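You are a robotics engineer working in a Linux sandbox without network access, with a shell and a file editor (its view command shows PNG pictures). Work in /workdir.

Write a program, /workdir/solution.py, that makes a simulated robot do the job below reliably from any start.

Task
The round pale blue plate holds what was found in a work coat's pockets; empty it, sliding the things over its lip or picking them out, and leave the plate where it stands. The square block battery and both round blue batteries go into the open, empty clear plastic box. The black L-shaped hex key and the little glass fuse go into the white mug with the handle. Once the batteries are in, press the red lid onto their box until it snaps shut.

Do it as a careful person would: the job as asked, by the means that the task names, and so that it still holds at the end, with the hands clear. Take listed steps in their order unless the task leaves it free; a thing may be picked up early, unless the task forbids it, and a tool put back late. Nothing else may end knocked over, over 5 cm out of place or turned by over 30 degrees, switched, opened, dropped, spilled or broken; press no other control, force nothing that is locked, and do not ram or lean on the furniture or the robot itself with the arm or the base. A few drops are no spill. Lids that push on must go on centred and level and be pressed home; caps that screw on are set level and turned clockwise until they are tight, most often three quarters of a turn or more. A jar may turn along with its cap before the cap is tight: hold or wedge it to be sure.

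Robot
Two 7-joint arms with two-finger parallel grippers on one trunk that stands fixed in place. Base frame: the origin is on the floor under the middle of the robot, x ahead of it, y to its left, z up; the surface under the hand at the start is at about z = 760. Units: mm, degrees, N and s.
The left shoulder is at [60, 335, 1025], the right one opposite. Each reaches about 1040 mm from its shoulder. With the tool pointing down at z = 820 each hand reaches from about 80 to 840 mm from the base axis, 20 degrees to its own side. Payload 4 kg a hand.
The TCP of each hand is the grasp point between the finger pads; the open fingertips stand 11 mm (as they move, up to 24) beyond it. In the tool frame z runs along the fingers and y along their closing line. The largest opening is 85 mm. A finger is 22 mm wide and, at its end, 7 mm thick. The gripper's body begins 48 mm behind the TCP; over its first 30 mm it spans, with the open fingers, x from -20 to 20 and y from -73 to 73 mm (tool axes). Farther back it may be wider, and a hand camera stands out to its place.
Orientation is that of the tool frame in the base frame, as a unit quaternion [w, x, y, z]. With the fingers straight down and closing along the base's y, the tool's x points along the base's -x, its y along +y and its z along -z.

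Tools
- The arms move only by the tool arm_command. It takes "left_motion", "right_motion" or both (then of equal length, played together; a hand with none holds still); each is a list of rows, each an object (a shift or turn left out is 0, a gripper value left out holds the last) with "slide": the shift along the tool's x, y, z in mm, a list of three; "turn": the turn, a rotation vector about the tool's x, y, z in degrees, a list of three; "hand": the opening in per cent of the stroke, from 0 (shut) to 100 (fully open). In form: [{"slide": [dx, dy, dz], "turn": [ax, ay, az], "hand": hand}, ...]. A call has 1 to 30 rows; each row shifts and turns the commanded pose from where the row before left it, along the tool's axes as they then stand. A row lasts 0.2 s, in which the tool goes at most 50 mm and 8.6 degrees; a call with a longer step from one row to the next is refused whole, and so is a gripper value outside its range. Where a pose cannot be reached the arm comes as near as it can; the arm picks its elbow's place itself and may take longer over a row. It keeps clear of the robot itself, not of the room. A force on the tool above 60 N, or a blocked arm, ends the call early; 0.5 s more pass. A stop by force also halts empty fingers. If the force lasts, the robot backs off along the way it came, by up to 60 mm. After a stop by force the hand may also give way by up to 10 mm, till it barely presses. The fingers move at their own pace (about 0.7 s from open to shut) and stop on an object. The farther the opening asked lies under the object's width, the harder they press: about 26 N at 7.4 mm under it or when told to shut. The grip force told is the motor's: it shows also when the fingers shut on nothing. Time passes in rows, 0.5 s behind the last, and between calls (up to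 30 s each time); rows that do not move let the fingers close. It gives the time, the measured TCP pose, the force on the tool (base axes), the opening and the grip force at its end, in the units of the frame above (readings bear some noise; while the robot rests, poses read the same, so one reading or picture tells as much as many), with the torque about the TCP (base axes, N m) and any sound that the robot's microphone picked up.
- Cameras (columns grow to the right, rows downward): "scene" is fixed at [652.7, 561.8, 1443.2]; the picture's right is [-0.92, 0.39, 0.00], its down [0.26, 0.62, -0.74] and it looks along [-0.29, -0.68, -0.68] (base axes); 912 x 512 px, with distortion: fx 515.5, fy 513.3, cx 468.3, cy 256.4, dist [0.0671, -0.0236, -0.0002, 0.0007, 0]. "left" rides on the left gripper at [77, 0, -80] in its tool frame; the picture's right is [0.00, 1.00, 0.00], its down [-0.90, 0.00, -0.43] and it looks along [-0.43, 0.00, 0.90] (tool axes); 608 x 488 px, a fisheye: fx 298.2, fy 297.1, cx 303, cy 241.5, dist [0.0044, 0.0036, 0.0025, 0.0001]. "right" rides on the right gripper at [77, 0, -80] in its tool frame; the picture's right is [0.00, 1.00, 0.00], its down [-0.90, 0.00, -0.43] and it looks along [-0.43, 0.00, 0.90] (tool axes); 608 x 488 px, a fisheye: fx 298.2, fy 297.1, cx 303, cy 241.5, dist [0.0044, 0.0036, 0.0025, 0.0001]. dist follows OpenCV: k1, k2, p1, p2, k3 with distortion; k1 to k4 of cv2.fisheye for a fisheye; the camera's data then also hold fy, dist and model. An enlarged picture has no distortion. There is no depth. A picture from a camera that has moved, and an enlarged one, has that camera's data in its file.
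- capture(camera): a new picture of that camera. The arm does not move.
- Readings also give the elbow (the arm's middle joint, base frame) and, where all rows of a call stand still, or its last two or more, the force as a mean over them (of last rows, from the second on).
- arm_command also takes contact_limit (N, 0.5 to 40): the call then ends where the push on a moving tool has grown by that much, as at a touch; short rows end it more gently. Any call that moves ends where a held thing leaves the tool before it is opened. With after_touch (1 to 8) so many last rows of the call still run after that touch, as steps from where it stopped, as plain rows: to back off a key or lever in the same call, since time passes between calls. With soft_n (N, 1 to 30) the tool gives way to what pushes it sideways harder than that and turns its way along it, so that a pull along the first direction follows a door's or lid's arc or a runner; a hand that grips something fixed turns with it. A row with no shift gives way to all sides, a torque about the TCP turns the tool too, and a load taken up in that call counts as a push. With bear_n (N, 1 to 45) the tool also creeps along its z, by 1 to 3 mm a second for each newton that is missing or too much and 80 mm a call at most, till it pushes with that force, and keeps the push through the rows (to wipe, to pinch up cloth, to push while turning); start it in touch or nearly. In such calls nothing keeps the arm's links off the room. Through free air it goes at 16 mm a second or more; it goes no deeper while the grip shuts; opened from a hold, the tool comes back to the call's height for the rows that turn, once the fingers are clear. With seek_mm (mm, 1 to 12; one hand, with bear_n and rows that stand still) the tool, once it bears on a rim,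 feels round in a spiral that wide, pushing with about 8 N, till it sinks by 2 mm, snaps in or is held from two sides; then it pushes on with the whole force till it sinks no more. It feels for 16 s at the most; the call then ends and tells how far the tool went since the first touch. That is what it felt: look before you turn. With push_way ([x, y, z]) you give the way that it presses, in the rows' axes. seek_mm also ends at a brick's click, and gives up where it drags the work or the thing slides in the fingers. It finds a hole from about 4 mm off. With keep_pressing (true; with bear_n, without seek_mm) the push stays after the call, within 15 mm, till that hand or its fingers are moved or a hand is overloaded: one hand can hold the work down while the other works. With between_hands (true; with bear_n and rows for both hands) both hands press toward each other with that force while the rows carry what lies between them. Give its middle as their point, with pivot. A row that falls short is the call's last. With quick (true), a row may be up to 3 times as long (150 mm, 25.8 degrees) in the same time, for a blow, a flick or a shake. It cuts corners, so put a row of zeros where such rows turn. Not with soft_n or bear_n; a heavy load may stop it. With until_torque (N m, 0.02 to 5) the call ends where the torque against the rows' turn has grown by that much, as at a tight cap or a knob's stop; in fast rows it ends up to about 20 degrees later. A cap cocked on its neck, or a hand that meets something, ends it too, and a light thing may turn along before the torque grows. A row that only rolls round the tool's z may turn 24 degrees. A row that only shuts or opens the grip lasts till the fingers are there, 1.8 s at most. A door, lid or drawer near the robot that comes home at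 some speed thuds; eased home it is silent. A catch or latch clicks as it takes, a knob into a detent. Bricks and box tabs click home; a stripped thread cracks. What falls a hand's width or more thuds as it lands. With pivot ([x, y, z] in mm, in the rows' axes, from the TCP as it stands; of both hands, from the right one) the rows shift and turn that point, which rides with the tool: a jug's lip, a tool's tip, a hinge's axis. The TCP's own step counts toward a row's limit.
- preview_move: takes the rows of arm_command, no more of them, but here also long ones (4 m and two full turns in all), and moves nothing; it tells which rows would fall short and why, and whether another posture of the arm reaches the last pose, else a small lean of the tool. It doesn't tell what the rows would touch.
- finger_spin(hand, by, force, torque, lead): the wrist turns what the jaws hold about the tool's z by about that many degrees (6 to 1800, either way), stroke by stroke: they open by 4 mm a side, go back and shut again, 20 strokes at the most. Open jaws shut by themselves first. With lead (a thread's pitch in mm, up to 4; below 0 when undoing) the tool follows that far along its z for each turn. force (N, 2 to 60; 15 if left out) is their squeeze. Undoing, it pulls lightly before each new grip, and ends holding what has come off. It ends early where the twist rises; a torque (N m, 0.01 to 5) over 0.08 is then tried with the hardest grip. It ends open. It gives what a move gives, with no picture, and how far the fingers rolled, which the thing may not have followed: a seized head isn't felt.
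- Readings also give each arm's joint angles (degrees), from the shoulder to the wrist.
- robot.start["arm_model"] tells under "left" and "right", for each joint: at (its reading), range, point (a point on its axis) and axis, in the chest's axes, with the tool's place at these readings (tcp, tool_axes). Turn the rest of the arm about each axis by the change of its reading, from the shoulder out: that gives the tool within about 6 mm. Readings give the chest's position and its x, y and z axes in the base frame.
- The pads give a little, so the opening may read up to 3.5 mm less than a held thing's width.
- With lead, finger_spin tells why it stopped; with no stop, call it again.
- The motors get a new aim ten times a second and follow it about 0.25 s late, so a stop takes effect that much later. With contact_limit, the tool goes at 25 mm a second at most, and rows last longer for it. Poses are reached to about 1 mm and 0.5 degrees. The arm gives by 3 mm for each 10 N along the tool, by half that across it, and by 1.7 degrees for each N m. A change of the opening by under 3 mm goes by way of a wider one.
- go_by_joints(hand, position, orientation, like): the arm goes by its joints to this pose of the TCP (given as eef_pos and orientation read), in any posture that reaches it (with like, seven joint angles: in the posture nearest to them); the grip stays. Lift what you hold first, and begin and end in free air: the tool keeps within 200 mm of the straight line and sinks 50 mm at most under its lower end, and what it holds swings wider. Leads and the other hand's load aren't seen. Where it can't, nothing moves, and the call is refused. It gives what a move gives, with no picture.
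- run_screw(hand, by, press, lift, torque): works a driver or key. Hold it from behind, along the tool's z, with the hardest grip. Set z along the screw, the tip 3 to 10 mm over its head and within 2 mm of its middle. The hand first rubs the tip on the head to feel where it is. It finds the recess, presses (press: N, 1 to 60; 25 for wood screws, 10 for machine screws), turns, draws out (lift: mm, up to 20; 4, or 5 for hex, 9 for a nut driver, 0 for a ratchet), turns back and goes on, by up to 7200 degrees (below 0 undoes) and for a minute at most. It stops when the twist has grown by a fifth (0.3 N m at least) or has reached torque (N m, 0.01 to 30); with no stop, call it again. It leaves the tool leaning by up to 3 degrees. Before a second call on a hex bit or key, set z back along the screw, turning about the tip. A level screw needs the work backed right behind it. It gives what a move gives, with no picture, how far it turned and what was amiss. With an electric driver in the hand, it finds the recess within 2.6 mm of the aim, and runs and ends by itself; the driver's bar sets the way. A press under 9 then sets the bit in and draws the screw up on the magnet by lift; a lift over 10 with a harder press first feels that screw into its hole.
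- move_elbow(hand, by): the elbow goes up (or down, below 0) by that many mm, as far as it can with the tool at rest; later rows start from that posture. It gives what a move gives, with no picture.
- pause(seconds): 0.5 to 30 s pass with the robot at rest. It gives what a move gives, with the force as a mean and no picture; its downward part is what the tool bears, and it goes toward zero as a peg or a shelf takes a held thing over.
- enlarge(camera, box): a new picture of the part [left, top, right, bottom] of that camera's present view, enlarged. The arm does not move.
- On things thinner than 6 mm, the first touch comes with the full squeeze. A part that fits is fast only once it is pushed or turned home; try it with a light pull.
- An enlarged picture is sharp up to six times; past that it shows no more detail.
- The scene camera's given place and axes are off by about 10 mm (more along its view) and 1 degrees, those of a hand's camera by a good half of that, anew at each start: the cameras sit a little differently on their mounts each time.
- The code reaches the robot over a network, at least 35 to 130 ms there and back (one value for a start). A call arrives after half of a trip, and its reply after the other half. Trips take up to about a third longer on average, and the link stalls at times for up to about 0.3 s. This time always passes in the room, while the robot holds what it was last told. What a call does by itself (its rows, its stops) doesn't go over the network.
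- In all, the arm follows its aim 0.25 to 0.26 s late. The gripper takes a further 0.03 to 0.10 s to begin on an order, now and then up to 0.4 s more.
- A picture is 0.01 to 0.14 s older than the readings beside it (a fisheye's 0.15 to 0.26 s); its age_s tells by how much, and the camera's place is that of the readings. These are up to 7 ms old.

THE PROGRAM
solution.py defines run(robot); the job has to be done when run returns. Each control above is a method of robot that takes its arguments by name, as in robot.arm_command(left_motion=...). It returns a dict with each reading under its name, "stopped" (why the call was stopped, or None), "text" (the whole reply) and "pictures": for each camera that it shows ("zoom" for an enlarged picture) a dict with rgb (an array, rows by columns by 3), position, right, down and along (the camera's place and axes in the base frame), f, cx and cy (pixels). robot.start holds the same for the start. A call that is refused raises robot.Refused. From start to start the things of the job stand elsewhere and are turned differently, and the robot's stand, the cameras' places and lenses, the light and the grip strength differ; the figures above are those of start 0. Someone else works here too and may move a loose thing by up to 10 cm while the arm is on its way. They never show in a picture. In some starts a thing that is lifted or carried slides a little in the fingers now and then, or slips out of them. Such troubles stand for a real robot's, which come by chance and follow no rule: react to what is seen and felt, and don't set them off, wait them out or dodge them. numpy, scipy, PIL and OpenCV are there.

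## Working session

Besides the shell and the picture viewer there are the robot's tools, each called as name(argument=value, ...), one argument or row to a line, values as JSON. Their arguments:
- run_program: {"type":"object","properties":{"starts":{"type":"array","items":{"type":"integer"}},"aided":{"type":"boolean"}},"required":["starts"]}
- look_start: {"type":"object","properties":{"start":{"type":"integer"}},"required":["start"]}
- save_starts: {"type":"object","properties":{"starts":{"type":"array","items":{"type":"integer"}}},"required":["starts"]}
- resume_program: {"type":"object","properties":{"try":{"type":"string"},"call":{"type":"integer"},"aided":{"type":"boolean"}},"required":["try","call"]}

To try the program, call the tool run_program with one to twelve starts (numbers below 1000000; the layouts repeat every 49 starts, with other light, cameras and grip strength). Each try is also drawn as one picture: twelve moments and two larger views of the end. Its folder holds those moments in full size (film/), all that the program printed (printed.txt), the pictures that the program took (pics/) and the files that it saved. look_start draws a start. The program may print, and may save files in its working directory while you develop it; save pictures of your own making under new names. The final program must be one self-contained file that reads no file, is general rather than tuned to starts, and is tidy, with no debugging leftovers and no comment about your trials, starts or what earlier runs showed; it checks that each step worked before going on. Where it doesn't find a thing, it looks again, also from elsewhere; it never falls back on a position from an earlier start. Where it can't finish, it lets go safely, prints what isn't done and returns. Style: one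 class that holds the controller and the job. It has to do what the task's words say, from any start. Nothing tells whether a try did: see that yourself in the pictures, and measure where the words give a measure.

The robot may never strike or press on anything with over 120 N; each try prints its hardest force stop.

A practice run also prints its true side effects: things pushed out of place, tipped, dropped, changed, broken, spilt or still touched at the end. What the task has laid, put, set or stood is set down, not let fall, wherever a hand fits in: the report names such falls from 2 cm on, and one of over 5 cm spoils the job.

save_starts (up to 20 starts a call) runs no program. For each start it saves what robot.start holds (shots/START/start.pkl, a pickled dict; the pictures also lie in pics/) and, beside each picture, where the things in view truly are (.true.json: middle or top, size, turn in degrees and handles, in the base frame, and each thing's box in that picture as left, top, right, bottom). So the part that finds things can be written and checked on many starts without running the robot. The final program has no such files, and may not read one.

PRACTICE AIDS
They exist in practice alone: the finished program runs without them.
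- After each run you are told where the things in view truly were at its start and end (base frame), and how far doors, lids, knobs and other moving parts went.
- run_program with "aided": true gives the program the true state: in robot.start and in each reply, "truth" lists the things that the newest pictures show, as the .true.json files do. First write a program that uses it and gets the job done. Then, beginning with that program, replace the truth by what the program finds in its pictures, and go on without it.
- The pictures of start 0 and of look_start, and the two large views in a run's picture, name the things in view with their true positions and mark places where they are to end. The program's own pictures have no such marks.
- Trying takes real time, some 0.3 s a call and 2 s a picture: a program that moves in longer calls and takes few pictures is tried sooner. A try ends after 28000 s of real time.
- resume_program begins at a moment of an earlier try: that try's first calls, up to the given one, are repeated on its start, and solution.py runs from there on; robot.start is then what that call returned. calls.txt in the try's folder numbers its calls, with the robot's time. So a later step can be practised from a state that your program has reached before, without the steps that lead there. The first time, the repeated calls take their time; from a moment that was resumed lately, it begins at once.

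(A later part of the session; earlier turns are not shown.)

```bash
cd /workdir/dev; ls -la; wc -l p_*.py wrap_aided.py off.py; cat p_head.py p_vis.py
```

```text
total 264
drwxr-xr-x 2 agent agent  4096 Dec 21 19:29 .
drwxr-xr-x 9 agent agent  4096 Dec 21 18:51 ..
-rw-r--r-- 1 agent agent  3039 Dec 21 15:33 base.py
-rw-r--r-- 1 agent agent  4119 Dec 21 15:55 base2.py
-rw-r--r-- 1 agent agent 49464 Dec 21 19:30 built.py
-rw-r--r-- 1 agent agent  3522 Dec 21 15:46 cal0.py
-rw-r--r-- 1 agent agent  2298 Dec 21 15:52 cal1.py
-rw-r--r-- 1 agent agent   984 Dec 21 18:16 data.py
-rw-r--r-- 1 agent agent  1350 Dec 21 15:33 e1.py
-rw-r--r-- 1 agent agent  2922 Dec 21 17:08 e10.py
-rw-r--r-- 1 agent agent  1486 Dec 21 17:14 e11.py
-rw-r--r-- 1 agent agent  1932 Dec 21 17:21 e12.py
-rw-r--r-- 1 agent agent   916 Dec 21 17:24 e13.py
-rw-r--r-- 1 agent agent  1217 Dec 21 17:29 e14.py
-rw-r--r-- 1 agent agent  1710 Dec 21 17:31 e15.py
-rw-r--r-- 1 agent agent  1406 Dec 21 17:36 e16.py
-rw-r--r-- 1 agent agent  1737 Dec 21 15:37 e2.py
-rw-r--r-- 1 agent agent  1724 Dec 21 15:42 e3.py
-rw-r--r-- 1 agent agent   580 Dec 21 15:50 e4.py
-rw-r--r-- 1 agent agent  1748 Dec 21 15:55 e5.py
-rw-r--r-- 1 agent agent  2551 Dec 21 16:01 e6.py
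-rw-r--r-- 1 agent agent  1375 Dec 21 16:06 e7.py
-rw-r--r-- 1 agent agent  1564 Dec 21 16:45 e8.py
-rw-r--r-- 1 agent agent  1655 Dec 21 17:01 e9.py
-rw-r--r-- 1 agent agent  1983 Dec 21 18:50 kin.py
-rw-r--r-- 1 agent agent   516 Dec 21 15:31 mont.py
-rw-r--r-- 1 agent agent  2984 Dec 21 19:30 off.py
-rw-r--r-- 1 agent agent  5840 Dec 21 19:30 p_head.py
-rw-r--r-- 1 agent agent 17534 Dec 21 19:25 p_job.py
-rw-r--r-- 1 agent agent  5728 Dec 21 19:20 p_move.py
-rw-r--r-- 1 agent agent  2985 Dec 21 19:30 p_see0.py
-rw-r--r-- 1 agent agent  2451 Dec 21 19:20 p_see1.py
-rw-r--r-- 1 agent agent  5815 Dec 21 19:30 p_see2.py
-rw-r--r-- 1 agent agent  9111 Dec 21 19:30 p_vis.py
-rw-r--r-- 1 agent agent    10 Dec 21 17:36 par.txt
-rw-r--r-- 1 agent agent  1051 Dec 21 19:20 t1.py
-rw-r--r-- 1 agent agent   987 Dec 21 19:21 t2.py
-rw-r--r-- 1 agent agent  2076 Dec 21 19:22 t3.py
-rw-r--r-- 1 agent agent   830 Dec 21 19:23 t4.py
-rw-r--r-- 1 agent agent  1591 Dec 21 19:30 t5.py
-rw-r--r-- 1 agent agent   385 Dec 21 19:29 t6.py
-rw-r--r-- 1 agent agent   517 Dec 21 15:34 tile.py
-rw-r--r-- 1 agent agent  5994 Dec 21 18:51 wrap_aided.py
  147 p_head.py
  347 p_job.py
  122 p_move.py
   53 p_see0.py
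   40 p_see1.py
   92 p_see2.py
  163 p_vis.py
   82 wrap_aided.py
   55 off.py
 1101 total
"""Empty the pocket plate: batteries into the box, fuse and key into the mug, lid onto the box.

Units are mm, degrees and N in the base frame. A tool attitude is (yaw, pitch): at (0, 0) the
fingers point down and the camera is on the robot's side; a positive pitch raises the camera.
"""
from itertools import combinations
from types import SimpleNamespace

import cv2
import numpy as np
from scipy.optimize import least_squares, minimize
from scipy.spatial.transform import Rotation

TABLE = 760.0
CLEAR = TABLE + 155             # the TCP's height on its ways over the bench
UP = np.array([0.0, 0.0, 1.0])
SIDE = {'left': 1, 'right': -1}
STROKE = 85.0
TIP = 24.0                      # from the TCP to the ends of nearly shut fingers
FINGER = 11.0                   # half of a finger's width
SHOULDER = np.array([60.0, 335.0, 1025.0])
UPPER_ARM, FOREARM, WRIST = 420.8, 314.3, 309.5
EASY_JOINTS = np.array([165, 118, 165, 138, 165, 108, 160])
CAMERA = np.array([77.0, 0.0, -80.0])

# Shapes of the things; heights count from what they stand on.
PLATE = SimpleNamespace(radius=113.0, rim=28.0, floor=4.3, flat=65.0, slope=0.48)
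MUG = SimpleNamespace(radius=39.8, rim=95.0, floor=7.0)
BOX = SimpleNamespace(length=161.2, width=90.0, corner=26.5, rim=60.6, floor=4.0)
LID = SimpleNamespace(length=169.5, width=97.0, corner=31.0, top=27.0, recess=23.0, skirt=10.0,
                      border=12.0, seated=4.6)
BLOCK = (48.0, 26.0, 18.0)
CELL = (50.0, 14.0, 14.0)
FUSE = (32.0, 6.3, 6.3)
KEY = (95.0, 36.0, 5.0)
NAMES = {'block': 'the block battery', 'cell': 'a round battery', 'fuse': 'the glass fuse',
         'key': 'the hex key'}


def heading(yaw):
    """Level unit vector that is turned by yaw from the x axis."""
    return np.array([np.cos(np.radians(yaw)), np.sin(np.radians(yaw)), 0.0])


def spin(yaw, pitch=0.0, roll=0.0):
    return Rotation.from_euler('ZYX', [yaw, pitch, roll], degrees=True).as_matrix()


def attitude(yaw, pitch=0.0, roll=0.0):
    """The tool's axes, as columns."""
    return spin(yaw, pitch, roll) @ np.diag([-1.0, 1.0, -1.0])


def angles_of(axes):
    """Yaw, pitch and roll of the tool's axes."""
    return Rotation.from_matrix(axes @ attitude(0)).as_euler('ZYX', degrees=True)


def easy_yaw(hand, yaw):
    """The yaw or its opposite, whichever keeps the wrist farther from its stops."""
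    return nearest(yaw, SIDE[hand] * 115, 180)


def nearest(angle, to, period=360.0):
    """The angle, give or take whole periods, that lies nearest to another."""
    return to + (angle - to + period / 2) % period - period / 2


def at_height(point, z):
    return np.array([point[0], point[1], z], float)


def level_span(vectors):
    return np.hypot(vectors[..., 0], vectors[..., 1])


def apart(a, b):
    """Level distance between two points."""
    return float(np.hypot(a[0] - b[0], a[1] - b[1]))


def on_plane(eye, directions, z):
    """Where lines from an eye reach a height."""
    return eye + directions * (z - eye[2]) / directions[..., 2:]


def lattice(*spans):
    """All combinations of the given coordinates, one point to a row."""
    return np.stack(np.meshgrid(*spans, indexing='ij'), -1).reshape(-1, len(spans)).astype(float)


def floor_grid(middle, reach, step):
    """A level square of points round a middle; its rows run along x, its columns along y."""
    span = np.arange(-round(reach / step), round(reach / step) + 1) * step
    return (middle + lattice(span, span, [0])).reshape(len(span), len(span), 3)


def posture(hand, place, angles):
    """Joint angles for a tool pose with the elbow at its highest, and the span up to the wrist."""
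    side, axes = SIDE[hand], attitude(*angles)
    reach = place - WRIST * axes[:, 2] - SHOULDER * [1, side, 1]
    span = np.linalg.norm(reach)
    cosines = [(span ** 2 + UPPER_ARM ** 2 - FOREARM ** 2) / (2 * UPPER_ARM * span),
               (span ** 2 - UPPER_ARM ** 2 - FOREARM ** 2) / (2 * UPPER_ARM * FOREARM)]
    rise, elbow = np.degrees(np.arccos(np.clip(cosines, -1, 1)))
    bearing = np.degrees(np.arctan2(reach[1], reach[0]))
    lean = np.degrees(np.arccos(reach[2] / span)) - rise
    wrist = spin(bearing, lean + elbow).T @ axes @ spin(180)
    twist, bend, roll = Rotation.from_matrix(wrist).as_euler('ZYZ', degrees=True)
    if abs(twist) > 90:
        twist, bend, roll = nearest(twist, 0, 180), -bend, nearest(roll + 180, 0)
    return np.array([-side * bearing, lean, 0, elbow, side * twist, bend, side * roll]), span


def strain(hand, place, angles):
    """By how far a pose lies outside the arm's comfortable reach."""
    joints, span = posture(hand, place, angles)
    return max(0.0, span - 720) + 3 * np.maximum(0, np.abs(joints) - EASY_JOINTS).sum()


def project(view, points):
    """Pixels of points in a hand camera's fisheye picture."""
    local = (points - view.place) @ view.axes
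    off = np.hypot(local[..., 0], local[..., 1]) + 1e-9
    angle = np.arctan2(off, local[..., 2])
    bent = angle * np.polyval([*view.dist[::-1], 1.0], np.minimum(angle, 1.6) ** 2)
    return local[..., :2] * (bent / off)[..., None] * view.focal + view.centre


def rays(view, pixels):
    """Directions in which a hand camera sees the pixels."""
    flat = (pixels - view.centre) / view.focal
    bent = np.linalg.norm(flat, axis=-1) + 1e-9
    angle = bent
    for _ in range(5):
        angle = bent / np.polyval([*view.dist[::-1], 1.0], angle ** 2)
    local = np.concatenate([flat * (np.sin(angle) / bent)[..., None], np.cos(angle)[..., None]], -1)
    return local @ view.axes.T


def sample(image, pixels):
    """Values of an image at an array of pixels, zero outside it."""
    grid = pixels.reshape(-1, pixels.shape[-2], 2).astype(np.float32)
    values = cv2.remap(image, grid, None, cv2.INTER_LINEAR, borderMode=cv2.BORDER_CONSTANT)
    return values.reshape(pixels.shape[:-1] + image.shape[2:])


def unhidden(view):
    """1 where the picture shows the room, 0 where the gripper or the lens's rim hides it."""
    free = np.zeros(view.rgb.shape[:2], np.float32)
    cv2.circle(free, np.rint(view.centre).astype(int), 310, 1.0, -1)
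    place, axes = view.tool
    half, tip = view.opening / 2, TIP + 2 - 13 * (view.opening / STROKE) ** 3
    finger = np.array([(13, half - 1, tip), (13, half + 9, tip), (14, half + 19, -8), (20, half + 23, -26),
                       (22, 80, -62), (22, 80, -90), (22, 8, -90), (14, half - 2, -25), (-13, half - 1, -15),
                       (-13, half - 1, tip)])
    for side in (1, -1):
        corners = project(view, place + (finger * [1, side, 1]) @ axes.T)
        cv2.fillPoly(free, [np.rint(corners).astype(np.int32)], 0.0)
    free[-65:] = free[:3] = free[:, :3] = free[:, -3:] = 0
    return free


def disc(width):
    return cv2.getStructuringElement(cv2.MORPH_ELLIPSE, (int(width) | 1,) * 2)


def tones(view, tint):
    """Measures of colour that do not depend on how bright the light is; 'battery' runs from -1 to 1."""
    logs = np.log(cv2.GaussianBlur(view.rgb.astype(np.float32), (0, 0), 0.6) + 8) - np.float32(tint)
    red, green, blue = cv2.split(logs)
    violet = blue - green - 0.12 * np.maximum(blue - red, 0)
    over_print = disc(8 * view.focal[0] / max(view.place[2] - TABLE - 30, 100))
    battery = cv2.morphologyEx(cv2.morphologyEx(violet, cv2.MORPH_OPEN, disc(3)), cv2.MORPH_CLOSE, over_print)
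    return {'blue': blue - red, 'red': red - np.maximum(green, blue), 'grey': -np.abs(blue - red + 0.1),
            'pale': logs.min(axis=2), 'dark': -logs.max(axis=2), 'battery': np.clip((battery - 0.16) / 0.06, -1, 1)}


def outline(tone, length, width, corner, rings=((0, 0),), spacing=4.0):
    """A rounded block as rings of (height, inset), with the tone that is stronger inside than round it."""
    points, normals = [], []
    for quarter, (across, along) in enumerate([(length, width), (width, length)] * 2):
        straight = np.arange(spacing / 2, along - 2 * corner, spacing) - along / 2 + corner
        arc = np.linspace(0, 90, int(corner * np.pi / 2 / spacing) + 2)[:-1]
        outward = np.array([heading(0)] * len(straight) + [heading(angle) for angle in arc])
        core = np.c_[np.full(len(outward), across / 2 - corner),
                     np.r_[straight, np.full(len(arc), along / 2 - corner)], np.zeros(len(outward))]
        points.append((core + corner * outward) @ spin(90 * quarter).T)
        normals.append(outward @ spin(90 * quarter).T)
    points, normals = np.vstack(points), np.vstack(normals)
    return SimpleNamespace(tone=tone, normals=normals,
                           rings=np.array([points + height * UP - inset * normals for height, inset in rings]))


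OUTLINES = {
    'plate': outline('blue', 2 * PLATE.radius, 2 * PLATE.radius, PLATE.radius),
    'mug': outline('pale', 2 * MUG.radius, 2 * MUG.radius, MUG.radius, ((0, 0), (5 - MUG.rim, 1)), 3),
    'box': outline('pale', BOX.length, BOX.width, BOX.corner),
    'lid': outline('red', LID.length, LID.width, LID.corner, ((-0.5, 0), (-15, 0))),
}


BATTERIES = [('cell', CELL, outline('battery', 39, 14, 1, ((0, 0), (5, 2), (-5, 2)), 2.5)),
             ('block', (26, 18, 48), outline('battery', 26, 18, 2, ((21, 0), (-24, 0)), 2.5)),
             ('block', (48, 26, 18), outline('battery', 45, 26, 2, ((9, 0), (-9, 0)), 2.5)),
             ('block', (48, 18, 26), outline('battery', 45, 18, 2, ((13, 0), (-13, 0)), 2.5))]


def stroke(start, end, flank, ends_there):
    """Points and weights that add up to 1 along a thin line, and to less if it is wider or runs on."""
    spine = np.linspace([*start, 0], [*end, 0], 8)
    along = (spine[-1] - spine[0]) / np.linalg.norm(spine[-1] - spine[0])
    across = np.cross(UP, along)
    points = [spine + offset * across for offset in (1, -1, flank, -flank)]
    points.append(spine[-1] + np.linspace(5, 9, 8)[:, None] * along)
    return np.vstack(points), np.repeat([0.5, 0.5, -0.5, -0.5, -0.8 * ends_there], 8) / 8


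def key_strokes(side):
    """The hex key round the middle of its long leg; the bend lies ahead, the short leg to one side."""
    half = KEY[0] / 2
    return [stroke((-3, 0), (2 - half, 0), 6, True), stroke((0, 0), (half - 11, 0), 6, False),
            stroke((half - 2.5, 9 * side), (half - 2.5, (KEY[1] - 5) * side), 6, True)]


STROKES = {'fuse': {1: [stroke((3 * end, 0), (14.5 * end, 0), 6.5, True) for end in (1, -1)]},
           'key': {side: key_strokes(side) for side in (1, -1)}}


def stand_out(chart, seen, level):
    """0 to 1: how far a map rises above its surroundings in narrow marks, measured by a level."""
    around = cv2.morphologyEx(np.where(seen, chart, 99), cv2.MORPH_OPEN, disc(13))
    return np.tanh(np.maximum(chart - around, 0) / level)


def correlate(chart, points, weights):
    """For each cell of a map, the weighted sum of the cells that lie at the points from it."""
    cells = np.rint(points[:, :2]).astype(int)
    low = np.minimum(cells.min(axis=0), 0)
    kernel = np.zeros(np.maximum(cells.max(axis=0), 0) - low + 1, np.float32)
    np.add.at(kernel, tuple((cells - low).T), weights)
    return cv2.filter2D(chart, -1, kernel, anchor=(-low[1], -low[0]), borderType=cv2.BORDER_CONSTANT)


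def yaw_of(axes):
    return float(np.degrees(np.arctan2(axes[1, 0], axes[0, 0])))


def silhouette(shape, at, axes, eye):
    """Points and outward normals of the edge that a shape shows to an eye."""
    eye = (eye - at) @ axes
    flat = eye + (shape.rings - eye) * (eye[2] / (eye[2] - shape.rings[..., 2:]))
    outermost = np.argmax(np.sum(flat * shape.normals, axis=2), axis=0)
    return at + shape.rings[outermost, np.arange(len(outermost))] @ axes.T, shape.normals @ axes.T


def scan_outline(views, shape, middle, reach, yaws):
    """The place at the middle's height and the yaw at which a level outline meets the most edges."""
    step, size = 2.0, np.linalg.norm(shape.rings[0], axis=1).max() + 2
    grid = floor_grid(middle, reach + size, step)
    field, count = np.zeros((2, *grid.shape[:2]), np.float32), 0.5
    for view in views:
        pixels = project(view, grid)
        slope = -np.array(np.gradient(cv2.GaussianBlur(sample(view.tones[shape.tone], pixels), (0, 0), 0.8)))
        seen = cv2.erode(sample(view.free, pixels), None)
        field += seen * slope / (np.hypot(*slope) + 0.05)
        count = count + seen
    field, near, finds = np.float32(field / count), np.linalg.norm(grid - middle, axis=2) <= reach, []
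    for yaw in yaws:
        points, normals = shape.rings[0] @ spin(yaw).T / step, shape.normals @ spin(yaw).T
        score = near * sum(correlate(field[axis], points, normals[:, axis]) for axis in (0, 1))
        finds.append((score.max(), grid[np.unravel_index(score.argmax(), score.shape)], yaw))
    return max(finds, key=lambda find: find[0])[1:]


def fit_outline(views, shape, at, axes, freedom, reaches=(5, 3, 2, 2)):
    """Draw a pose to the edges in the views, within the freedom (three shifts, three turns) that it has.

    Gives the place, the axes and the share of the outline in sight that lies on an edge.
    """
    change, stiffness = np.zeros(6), np.diag(2.0 / np.square(freedom))
    for reach in reaches:
        rows, gaps, strengths = [], [], []
        for view in views:
            points, normals = silhouette(shape, at, axes, view.place)
            steps = np.linspace(-reach, reach, 33)
            pixels = project(view, points[:, None] + normals[:, None] * steps[:, None])
            slope = -np.gradient(sample(view.tones[shape.tone], pixels), axis=1)
            slope /= np.linalg.norm(pixels[:, 17] - pixels[:, 16], axis=1)[:, None]
            peak = np.argmax(slope * (1 - 0.4 * (steps / reach) ** 2), axis=1)
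            strength = slope[np.arange(len(peak)), peak]
            crest = np.maximum(slope - 0.6 * strength[:, None], 1e-9) * (abs(steps - steps[peak, None]) < 1.5)
            edges = points + normals * (crest @ steps / crest.sum(axis=1))[:, None]
            across = np.cross(edges - view.place, np.cross(axes[:, 2], normals))
            across /= np.linalg.norm(across, axis=1)[:, None]
            seen = sample(view.free, pixels).min(axis=1) > 0.99
            rows.append(np.c_[across, np.radians(np.cross(points - at, across))][seen])
            gaps.append(np.sum(across * (edges - points), axis=1)[seen])
            strengths.append(strength[seen])
        rows, gaps, strengths = np.vstack(rows), np.concatenate(gaps), np.concatenate(strengths)
        step = np.zeros(6)
        for slack in (reach, reach / 2, reach / 4, reach / 4):
            weighted = rows.T * np.clip(strengths / 0.08, 0, 1) / (1 + ((gaps - rows @ step) / slack) ** 2) ** 2
            step = np.linalg.solve(weighted @ rows + stiffness, weighted @ gaps - stiffness @ change)
        change += step
        at, axes = at + step[:3], Rotation.from_rotvec(step[3:], degrees=True).as_matrix() @ axes
    on_edge = (strengths > 0.03) & (abs(gaps - rows @ step) < 1.2)
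    return at, axes, on_edge.sum() / max(len(on_edge), 0.5 * len(shape.normals))
```

```bash
cd /workdir/dev; cat p_move.py p_see0.py p_see1.py p_see2.py
```

```text
class Job:
    """Drives the arms, finds the things in the hand cameras' pictures and does the job."""

    def __init__(self, robot):
        self.robot = robot
        self.reading = dict(robot.start)
        self.snapped = False
        self.mount = {hand: np.zeros(6) for hand in SIDE}
        self.tint = {hand: np.zeros(3) for hand in SIDE}
        self.survey = []
        self.plate = self.box = self.mug = self.lid = None
        self.misses = []
        self.lost_at = None

    # ------------------------------------------------------------------ arms

    def call(self, control, **arguments):
        reply = getattr(self.robot, control)(**arguments)
        self.reading.update(reply)
        if any(line.startswith('heard') and 'snap' in line for line in reply['text'].splitlines()):
            self.snapped = True
        return reply

    def place(self, hand):
        return np.array(self.reading[hand + '_eef_pos'], float)

    def axes(self, hand):
        w, x, y, z = self.reading[hand + '_orientation']
        return Rotation.from_quat([x, y, z, w]).as_matrix()

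    def angles(self, hand):
        return angles_of(self.axes(hand))

    def width(self, hand):
        return self.reading[hand + '_width']

    def move_hands(self, goals, step=45.0, **options):
        """Straight moves to {hand: (place, angles)}; gives the reason for a stop, or None."""
        legs = {}
        for hand, (place, angles) in goals.items():
            start = self.angles(hand)
            end = start if angles is None else nearest(np.r_[angles, 0.0][:3], start)
            legs[hand] = place - self.place(hand), start, end
        count = max(max(np.linalg.norm(shift) / step, np.linalg.norm(end - start) / 7.5, 1)
                    for shift, start, end in legs.values())
        count = int(np.ceil(count))
        motions = {}
        for hand, (shift, start, end) in legs.items():
            frames = [attitude(*between) for between in np.linspace(start, end, count + 1)]
            motions[hand] = [{'slide': (a.T @ shift / count).tolist(),
                              'turn': Rotation.from_matrix(a.T @ b).as_rotvec(degrees=True).tolist()}
                             for a, b in zip(frames, frames[1:])]
        for first in range(0, count, 22):
            rows = {hand + '_motion': motion[first:first + 22] for hand, motion in motions.items()}
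            stopped = self.call('arm_command', **rows, **options)['stopped']
            if stopped:
                return stopped
        return None

    def move(self, hand, place, angles=None, **options):
        return self.move_hands({hand: (np.asarray(place, float), angles)}, **options)

    def shift(self, hand, by, **options):
        return self.move(hand, self.place(hand) + by, **options)

    def settle(self, hand, place, angles=None, within=0.9, **options):
        """Move, then trim until the measured place is right; tells whether it got there."""
        if self.move(hand, place, angles, **options):
            return False
        for _ in range(3):
            error = place - self.place(hand)
            if np.linalg.norm(error) < within or self.shift(hand, 0.7 * error):
                break
        return np.linalg.norm(place - self.place(hand)) < within + 2

    def swing(self, hand, place, angles):
        """Go through free air into the elbow-up posture, so that no joint winds up to its stop."""
        x, y, z, w = Rotation.from_matrix(attitude(*angles)).as_quat()
        try:
            return self.call('go_by_joints', hand=hand, position=place.tolist(), orientation=[w, x, y, z],
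                             like=np.clip(posture(hand, place, angles)[0], -170, 170).tolist())['stopped']
        except self.robot.Refused:
            return self.move(hand, place, angles, step=35)

    def travel(self, hand, place, angles, height=CLEAR, opening=None):
        """Go to a pose by way of a height that clears the bench; tells whether it got there."""
        here = self.place(hand)
        far = apart(here, place) > 25 or abs(nearest(angles[0] - self.angles(hand)[0], 0)) > 20
        if far and here[2] < height - 10 and self.move(hand, at_height(here, height), step=30):
            return False
        if opening is not None and abs(self.width(hand) - opening) > 1.5:
            self.grip(hand, opening)
        if far and self.swing(hand, at_height(place, max(height, place[2])), angles):
            return False
        if (not far or place[2] < height) and self.move(hand, place, angles, step=30):
            return False
        return np.linalg.norm(place - self.place(hand)) < 12

    def lower(self, hand, z, past, limit=2.5, step=1.0):
        """Go down, by `past` beyond z at most, until the tool touches; gives the height over z.

        A stop well above z is tried once more, as the force's noise can pass for a touch.
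        """
        goal = at_height(self.place(hand), z - past)
        for _ in range(2):
            stopped = self.move(hand, goal, step=step, contact_limit=limit)
            if not stopped or 'left the tool' in stopped or self.place(hand)[2] < z + 1.2:
                break
        return self.place(hand)[2] - z

    def grip(self, hand, opening):
        row = {'hand': float(np.clip(100 * opening / STROKE, 0, 100))}
        self.call('arm_command', **{hand + '_motion': [row]})
        return self.width(hand)

    def holds(self, hand, width):
        return abs(self.width(hand) - width) < 2.5 and self.reading[hand + '_gripper_force'] > 4

    def park(self, hand):
        """Take a hand up and to its own side, out of the other one's way."""
        self.travel(hand, np.array([400.0, 380.0 * SIDE[hand], 1050.0]), (SIDE[hand] * 90, 0), CLEAR + 50)

    # --------------------------------------------------------------- cameras

    def view_of(self, hand, picture):
        """A hand camera's picture with its corrected pose and the part that the gripper leaves free."""
        view = SimpleNamespace(
            hand=hand, rgb=picture['rgb'], dist=np.array(picture['dist']),
            focal=np.array([picture['f'], picture['fy']]), centre=np.array([picture['cx'], picture['cy']]),
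            told=(np.array(picture['position'], float),
                  np.stack([picture['right'], picture['down'], picture['along']], 1)),
            tool=(self.place(hand), self.axes(hand)), opening=self.width(hand))
        self.correct(view, self.mount[hand])
        view.free, view.tones = unhidden(view), tones(view, self.tint[hand])
        return view

    @staticmethod
    def correct(view, mount):
        place, axes = view.told
        view.place = place + axes @ mount[:3]
        view.axes = axes @ Rotation.from_rotvec(mount[3:], degrees=True).as_matrix()

    def look(self, *hands):
        """New views of the given hands' cameras, taken at rest."""
        self.call('pause', seconds=0.5)
        return [self.view_of(hand, self.call('capture', camera=hand)['pictures'][hand]) for hand in hands]

    def viewpoint(self, hand, target, height, yaw, pitch=20.0, aside=(0.0, 0.0)):
        """Tool pose with the camera at that height over the target, clear of the fingers."""
        eye = target + height * UP + np.r_[aside, 0.0]
        return eye - attitude(yaw, pitch) @ CAMERA, (yaw, pitch)

    def look_at(self, hand, target, height, yaw, aside=(0.0, 0.0), opening=None):
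        poses = [self.viewpoint(hand, target, height, yaw + turn, pitch, aside)
                 for turn in (0, 45, -45, 90, -90) for pitch in (20, 5, 35)]
        place, angles = min(poses, key=lambda pose: strain(hand, *pose))
        self.travel(hand, place, angles, opening=opening)
        return self.look(hand)

    def survey_bench(self):
        """Look round with both hands; the views also tell how the cameras sit on their mounts."""
        spots = {'left': self.plate + [40, 230, 0], 'right': self.plate + [10, -150, 0]}
        for x, y, z, yaw, pitch in ((0, 30, 250, 90, 20), (0, 0, 180, 45, 5), (30, 0, 220, 15, 20),
                                    (30, 0, 270, 10, 0), (0, 0, 200, 100, -8), (-20, 0, 170, 135, 10),
                                    (-30, 0, 230, 180, -5)):
            goals = {hand: (spot + [x, SIDE[hand] * y, z], (SIDE[hand] * yaw, pitch))
                     for hand, spot in spots.items()}
            if self.survey:
                self.move_hands(goals)
            else:
                for hand in sorted(SIDE, key=lambda hand: SIDE[hand] * self.place(hand)[1]):
                    self.travel(hand, *goals[hand])
            self.survey += self.look(*SIDE)
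        for hand, spot in spots.items():
            self.calibrate(hand, [view for view in self.survey if view.hand == hand], spot)

    def calibrate(self, hand, views, spot):
        """Find the mount's error that makes the rays to the same specks of the bench meet."""
        sift = cv2.SIFT_create(1500, contrastThreshold=0.015, enable_precise_upscale=True)
        grid, specks, pairs = floor_grid(spot, 300, 0.9), [], []
        for view in views:
            pixels = project(view, grid)
            marks, codes = sift.detectAndCompute(sample(cv2.cvtColor(view.rgb, cv2.COLOR_RGB2GRAY), pixels),
                                                 (sample(view.free, pixels) > 0.99).astype(np.uint8))
            places = grid[0, 0] + [[0.9 * mark.pt[1], 0.9 * mark.pt[0], 0] for mark in marks]
            specks.append((view, places, codes))
        for (a, places_a, codes_a), (b, places_b, codes_b) in combinations(specks, 2):
            same = np.array([(best.queryIdx, best.trainIdx) for best, second
                             in cv2.BFMatcher().knnMatch(codes_a, codes_b, 2)
                             if best.distance < 0.75 * second.distance], int).reshape(-1, 2)
            places_a, places_b = places_a[same[:, 0]], places_b[same[:, 1]]
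            near = np.linalg.norm(places_a - places_b, axis=1) < 35
            pairs.append((a, b, project(a, places_a[near]), project(b, places_b[near])))

        def misses(mount):
            gaps = []
            for view in views:
                self.correct(view, mount)
            for a, b, pixels_a, pixels_b in pairs:
                ray_a, ray_b, base = rays(a, pixels_a), rays(b, pixels_b), b.place - a.place
                scale = np.hypot(*(np.linalg.norm(np.cross(base, ray), axis=1) for ray in (ray_a, ray_b)))
                gaps.append(a.focal[0] * (np.cross(ray_a, ray_b) @ base) / scale)
            return np.concatenate([*gaps, mount / [20, 20, 20, 2, 2, 2]])

        for slack in (2.0, 0.3):
            self.mount[hand] = least_squares(misses, self.mount[hand], loss='cauchy', f_scale=slack).x
        self.last_misses = misses(self.mount[hand])

    def balance(self, hand, views):
        """Take the camera's colour cast from the plate."""
        grid = floor_grid(self.plate + 10 * UP, 65, 4)
        colours = np.concatenate([sample(view.rgb, project(view, grid))[sample(view.free, project(view, grid)) > 0.99]
                                  for view in views])
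        logs = np.log(colours + 8.0)
        self.tint[hand] = np.median(logs - logs[:, 1:2], axis=0) - [-0.17, 0, 0.09]

    # ---------------------------------------------------------- small things

    def on_ground(self, points, lift):
        return np.concatenate([points[..., :2], self.ground(points)[..., None] + lift], axis=-1)

    @staticmethod
    def chart(views, images, grid):
        """The mean of what the views' images show at the grid's points, and where any of them sees."""
        pixels = [project(view, grid) for view in views]
        seen = [sample(view.free, at) for view, at in zip(views, pixels)]
        total = sum(sample(image, at) * part for image, at, part in zip(images, pixels, seen))
        return total / np.maximum(sum(seen), 1e-3), sum(seen) > 0.99

    def fit_battery(self, views, masks, form, at, yaw):
        """A battery of one form drawn to its edges, rated by the blue area that it accounts for."""
        kind, size, shape = form
        axes, freedom = spin(yaw), [20, 20, 0.01, 0.01, 0.01, 40]
        for reaches in ((9, 6), (3, 2)):
            at, axes, _ = fit_outline(views, shape, self.on_ground(at, size[2] / 2), axes, freedom, reaches)
        thing = SimpleNamespace(kind=kind, size=size, at=at, yaw=yaw_of(axes), covers=[])
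        areas, blues = [], []
        for view, mask in zip(views, masks):
            cover = np.zeros(mask.shape, np.uint8)
            corners = project(view, at + shape.rings.reshape(-1, 3) @ axes.T)
            cv2.fillConvexPoly(cover, cv2.convexHull(np.rint(corners).astype(np.int32)), 1)
            thing.covers.append(cv2.dilate(cover, None, iterations=3) > 0)
            areas.append(mask[cover > 0].sum() * (np.linalg.norm(at - view.place) / view.focal[0]) ** 2)
            blues += list(view.tones['blue'][(cover > 0) & (mask > 0)])
        deep = np.clip((np.percentile(blues or [0], 70) - 0.88) / 0.15, -1, 1)
        thing.score = np.mean(areas) * (1 + 0.25 * (deep if kind == 'cell' else -deep))
        if kind == 'cell':
            ends = at + lattice([-27, -24, -22, 22, 24, 27], [-3, 0, 3], [2]) @ axes.T
            grey = self.chart(views, [view.tones['grey'] for view in views], ends.reshape(2, -1, 3))[0]
            thing.at = at + 6 * axes[:, 0] * np.sign(grey[1].mean() - grey[0].mean())
        return thing

    def find_batteries(self, views, middle, reach):
        """All batteries within reach of a middle; the blue patches are accounted for one by one."""
        grid = self.on_ground(floor_grid(middle, reach + 30, 1.5), 12)
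        near = level_span(grid - middle) <= reach
        masks, found = [view.tones['battery'] * (view.free > 0) for view in views], []
        for _ in range(6):
            share = self.chart(views, [np.maximum(mask, 0) for mask in masks], grid)[0]
            share = cv2.GaussianBlur(share, (0, 0), 4) * near
            if share.max() < 0.4:
                break
            seed = grid[np.unravel_index(share.argmax(), share.shape)]
            thing = max((self.fit_battery(views, masks, form, seed, yaw)
                         for form in BATTERIES for yaw in range(0, 180, 30)), key=lambda fit: fit.score)
            near &= np.linalg.norm(grid - seed, axis=2) > 8
            if thing.score > 200:
                found.append(thing)
                for mask, cover in zip(masks, thing.covers):
                    mask[cover] = 0
        return found

    def marks(self, views, grid):
        """Maps of the thin marks that all views show on the ground: dark ones and light grey ones."""
        off_plate = level_span(grid - self.plate) > PLATE.radius - 10
        maps = np.full((2, *grid.shape[:2]), np.nan, np.float32)
        for view in views:
            pixels = project(view, grid)
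            at_rim = on_plane(view.place, grid - view.place, TABLE + PLATE.rim)
            seen = sample(view.free * (cv2.dilate(view.tones['battery'], disc(9)) < 0), pixels) > 0.99
            seen &= ~off_plate | (level_span(at_rim - self.plate) > PLATE.radius + 4)
            dark = stand_out(sample(view.tones['dark'], pixels), seen, 0.6)
            grey = stand_out(sample(view.tones['grey'], pixels), seen, 0.2)
            black = cv2.dilate(cv2.morphologyEx(dark, cv2.MORPH_OPEN, disc(3)), disc(5))
            maps = np.fmin(maps, np.where(seen, [dark, grey * np.clip((0.75 - black) / 0.25, 0, 1)], np.nan))
        return dict(zip(('key', 'fuse'), np.nan_to_num(maps).astype(np.float32)))

    def find_thin(self, views, kind, middle, reach, yaws=None):
        """The best match for the fuse or the key within reach of a middle, with its score."""
        grid = self.on_ground(floor_grid(middle, reach + (65 if kind == 'key' else 30), 1.0), 3)
        marks, near, finds = self.marks(views, grid)[kind], level_span(grid - middle) <= reach, []

        def rating(parts):
            return (np.mean(parts, axis=0) + np.min(parts, axis=0)) / 2

        for side, strokes in STROKES[kind].items():
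            for yaw in yaws or (range(0, 360, 4) if kind == 'key' else range(0, 180, 6)):
                score = near * rating([correlate(marks, points @ spin(yaw).T, weights) for points, weights in strokes])
                finds.append((score.max(), side, (*np.unravel_index(score.argmax(), score.shape), yaw)))
        _, side, pose = max(finds)
        marks = cv2.GaussianBlur(marks, (0, 0), 0.7)
        fit = minimize(lambda pose: -rating([weights @ sample(marks, (pose[:2] + points @ spin(pose[2])[:2].T)[:, ::-1])
                                             for points, weights in STROKES[kind][side]]),
                       pose, method='Nelder-Mead', options={'initial_simplex': pose + np.eye(4, 3), 'xatol': 0.05})
        size = KEY if kind == 'key' else FUSE
        return SimpleNamespace(kind=kind, size=size, side=side, yaw=fit.x[2], score=-fit.fun,
                               at=self.on_ground(grid[0, 0] + [*fit.x[:2], 0], size[2] / 2))
```

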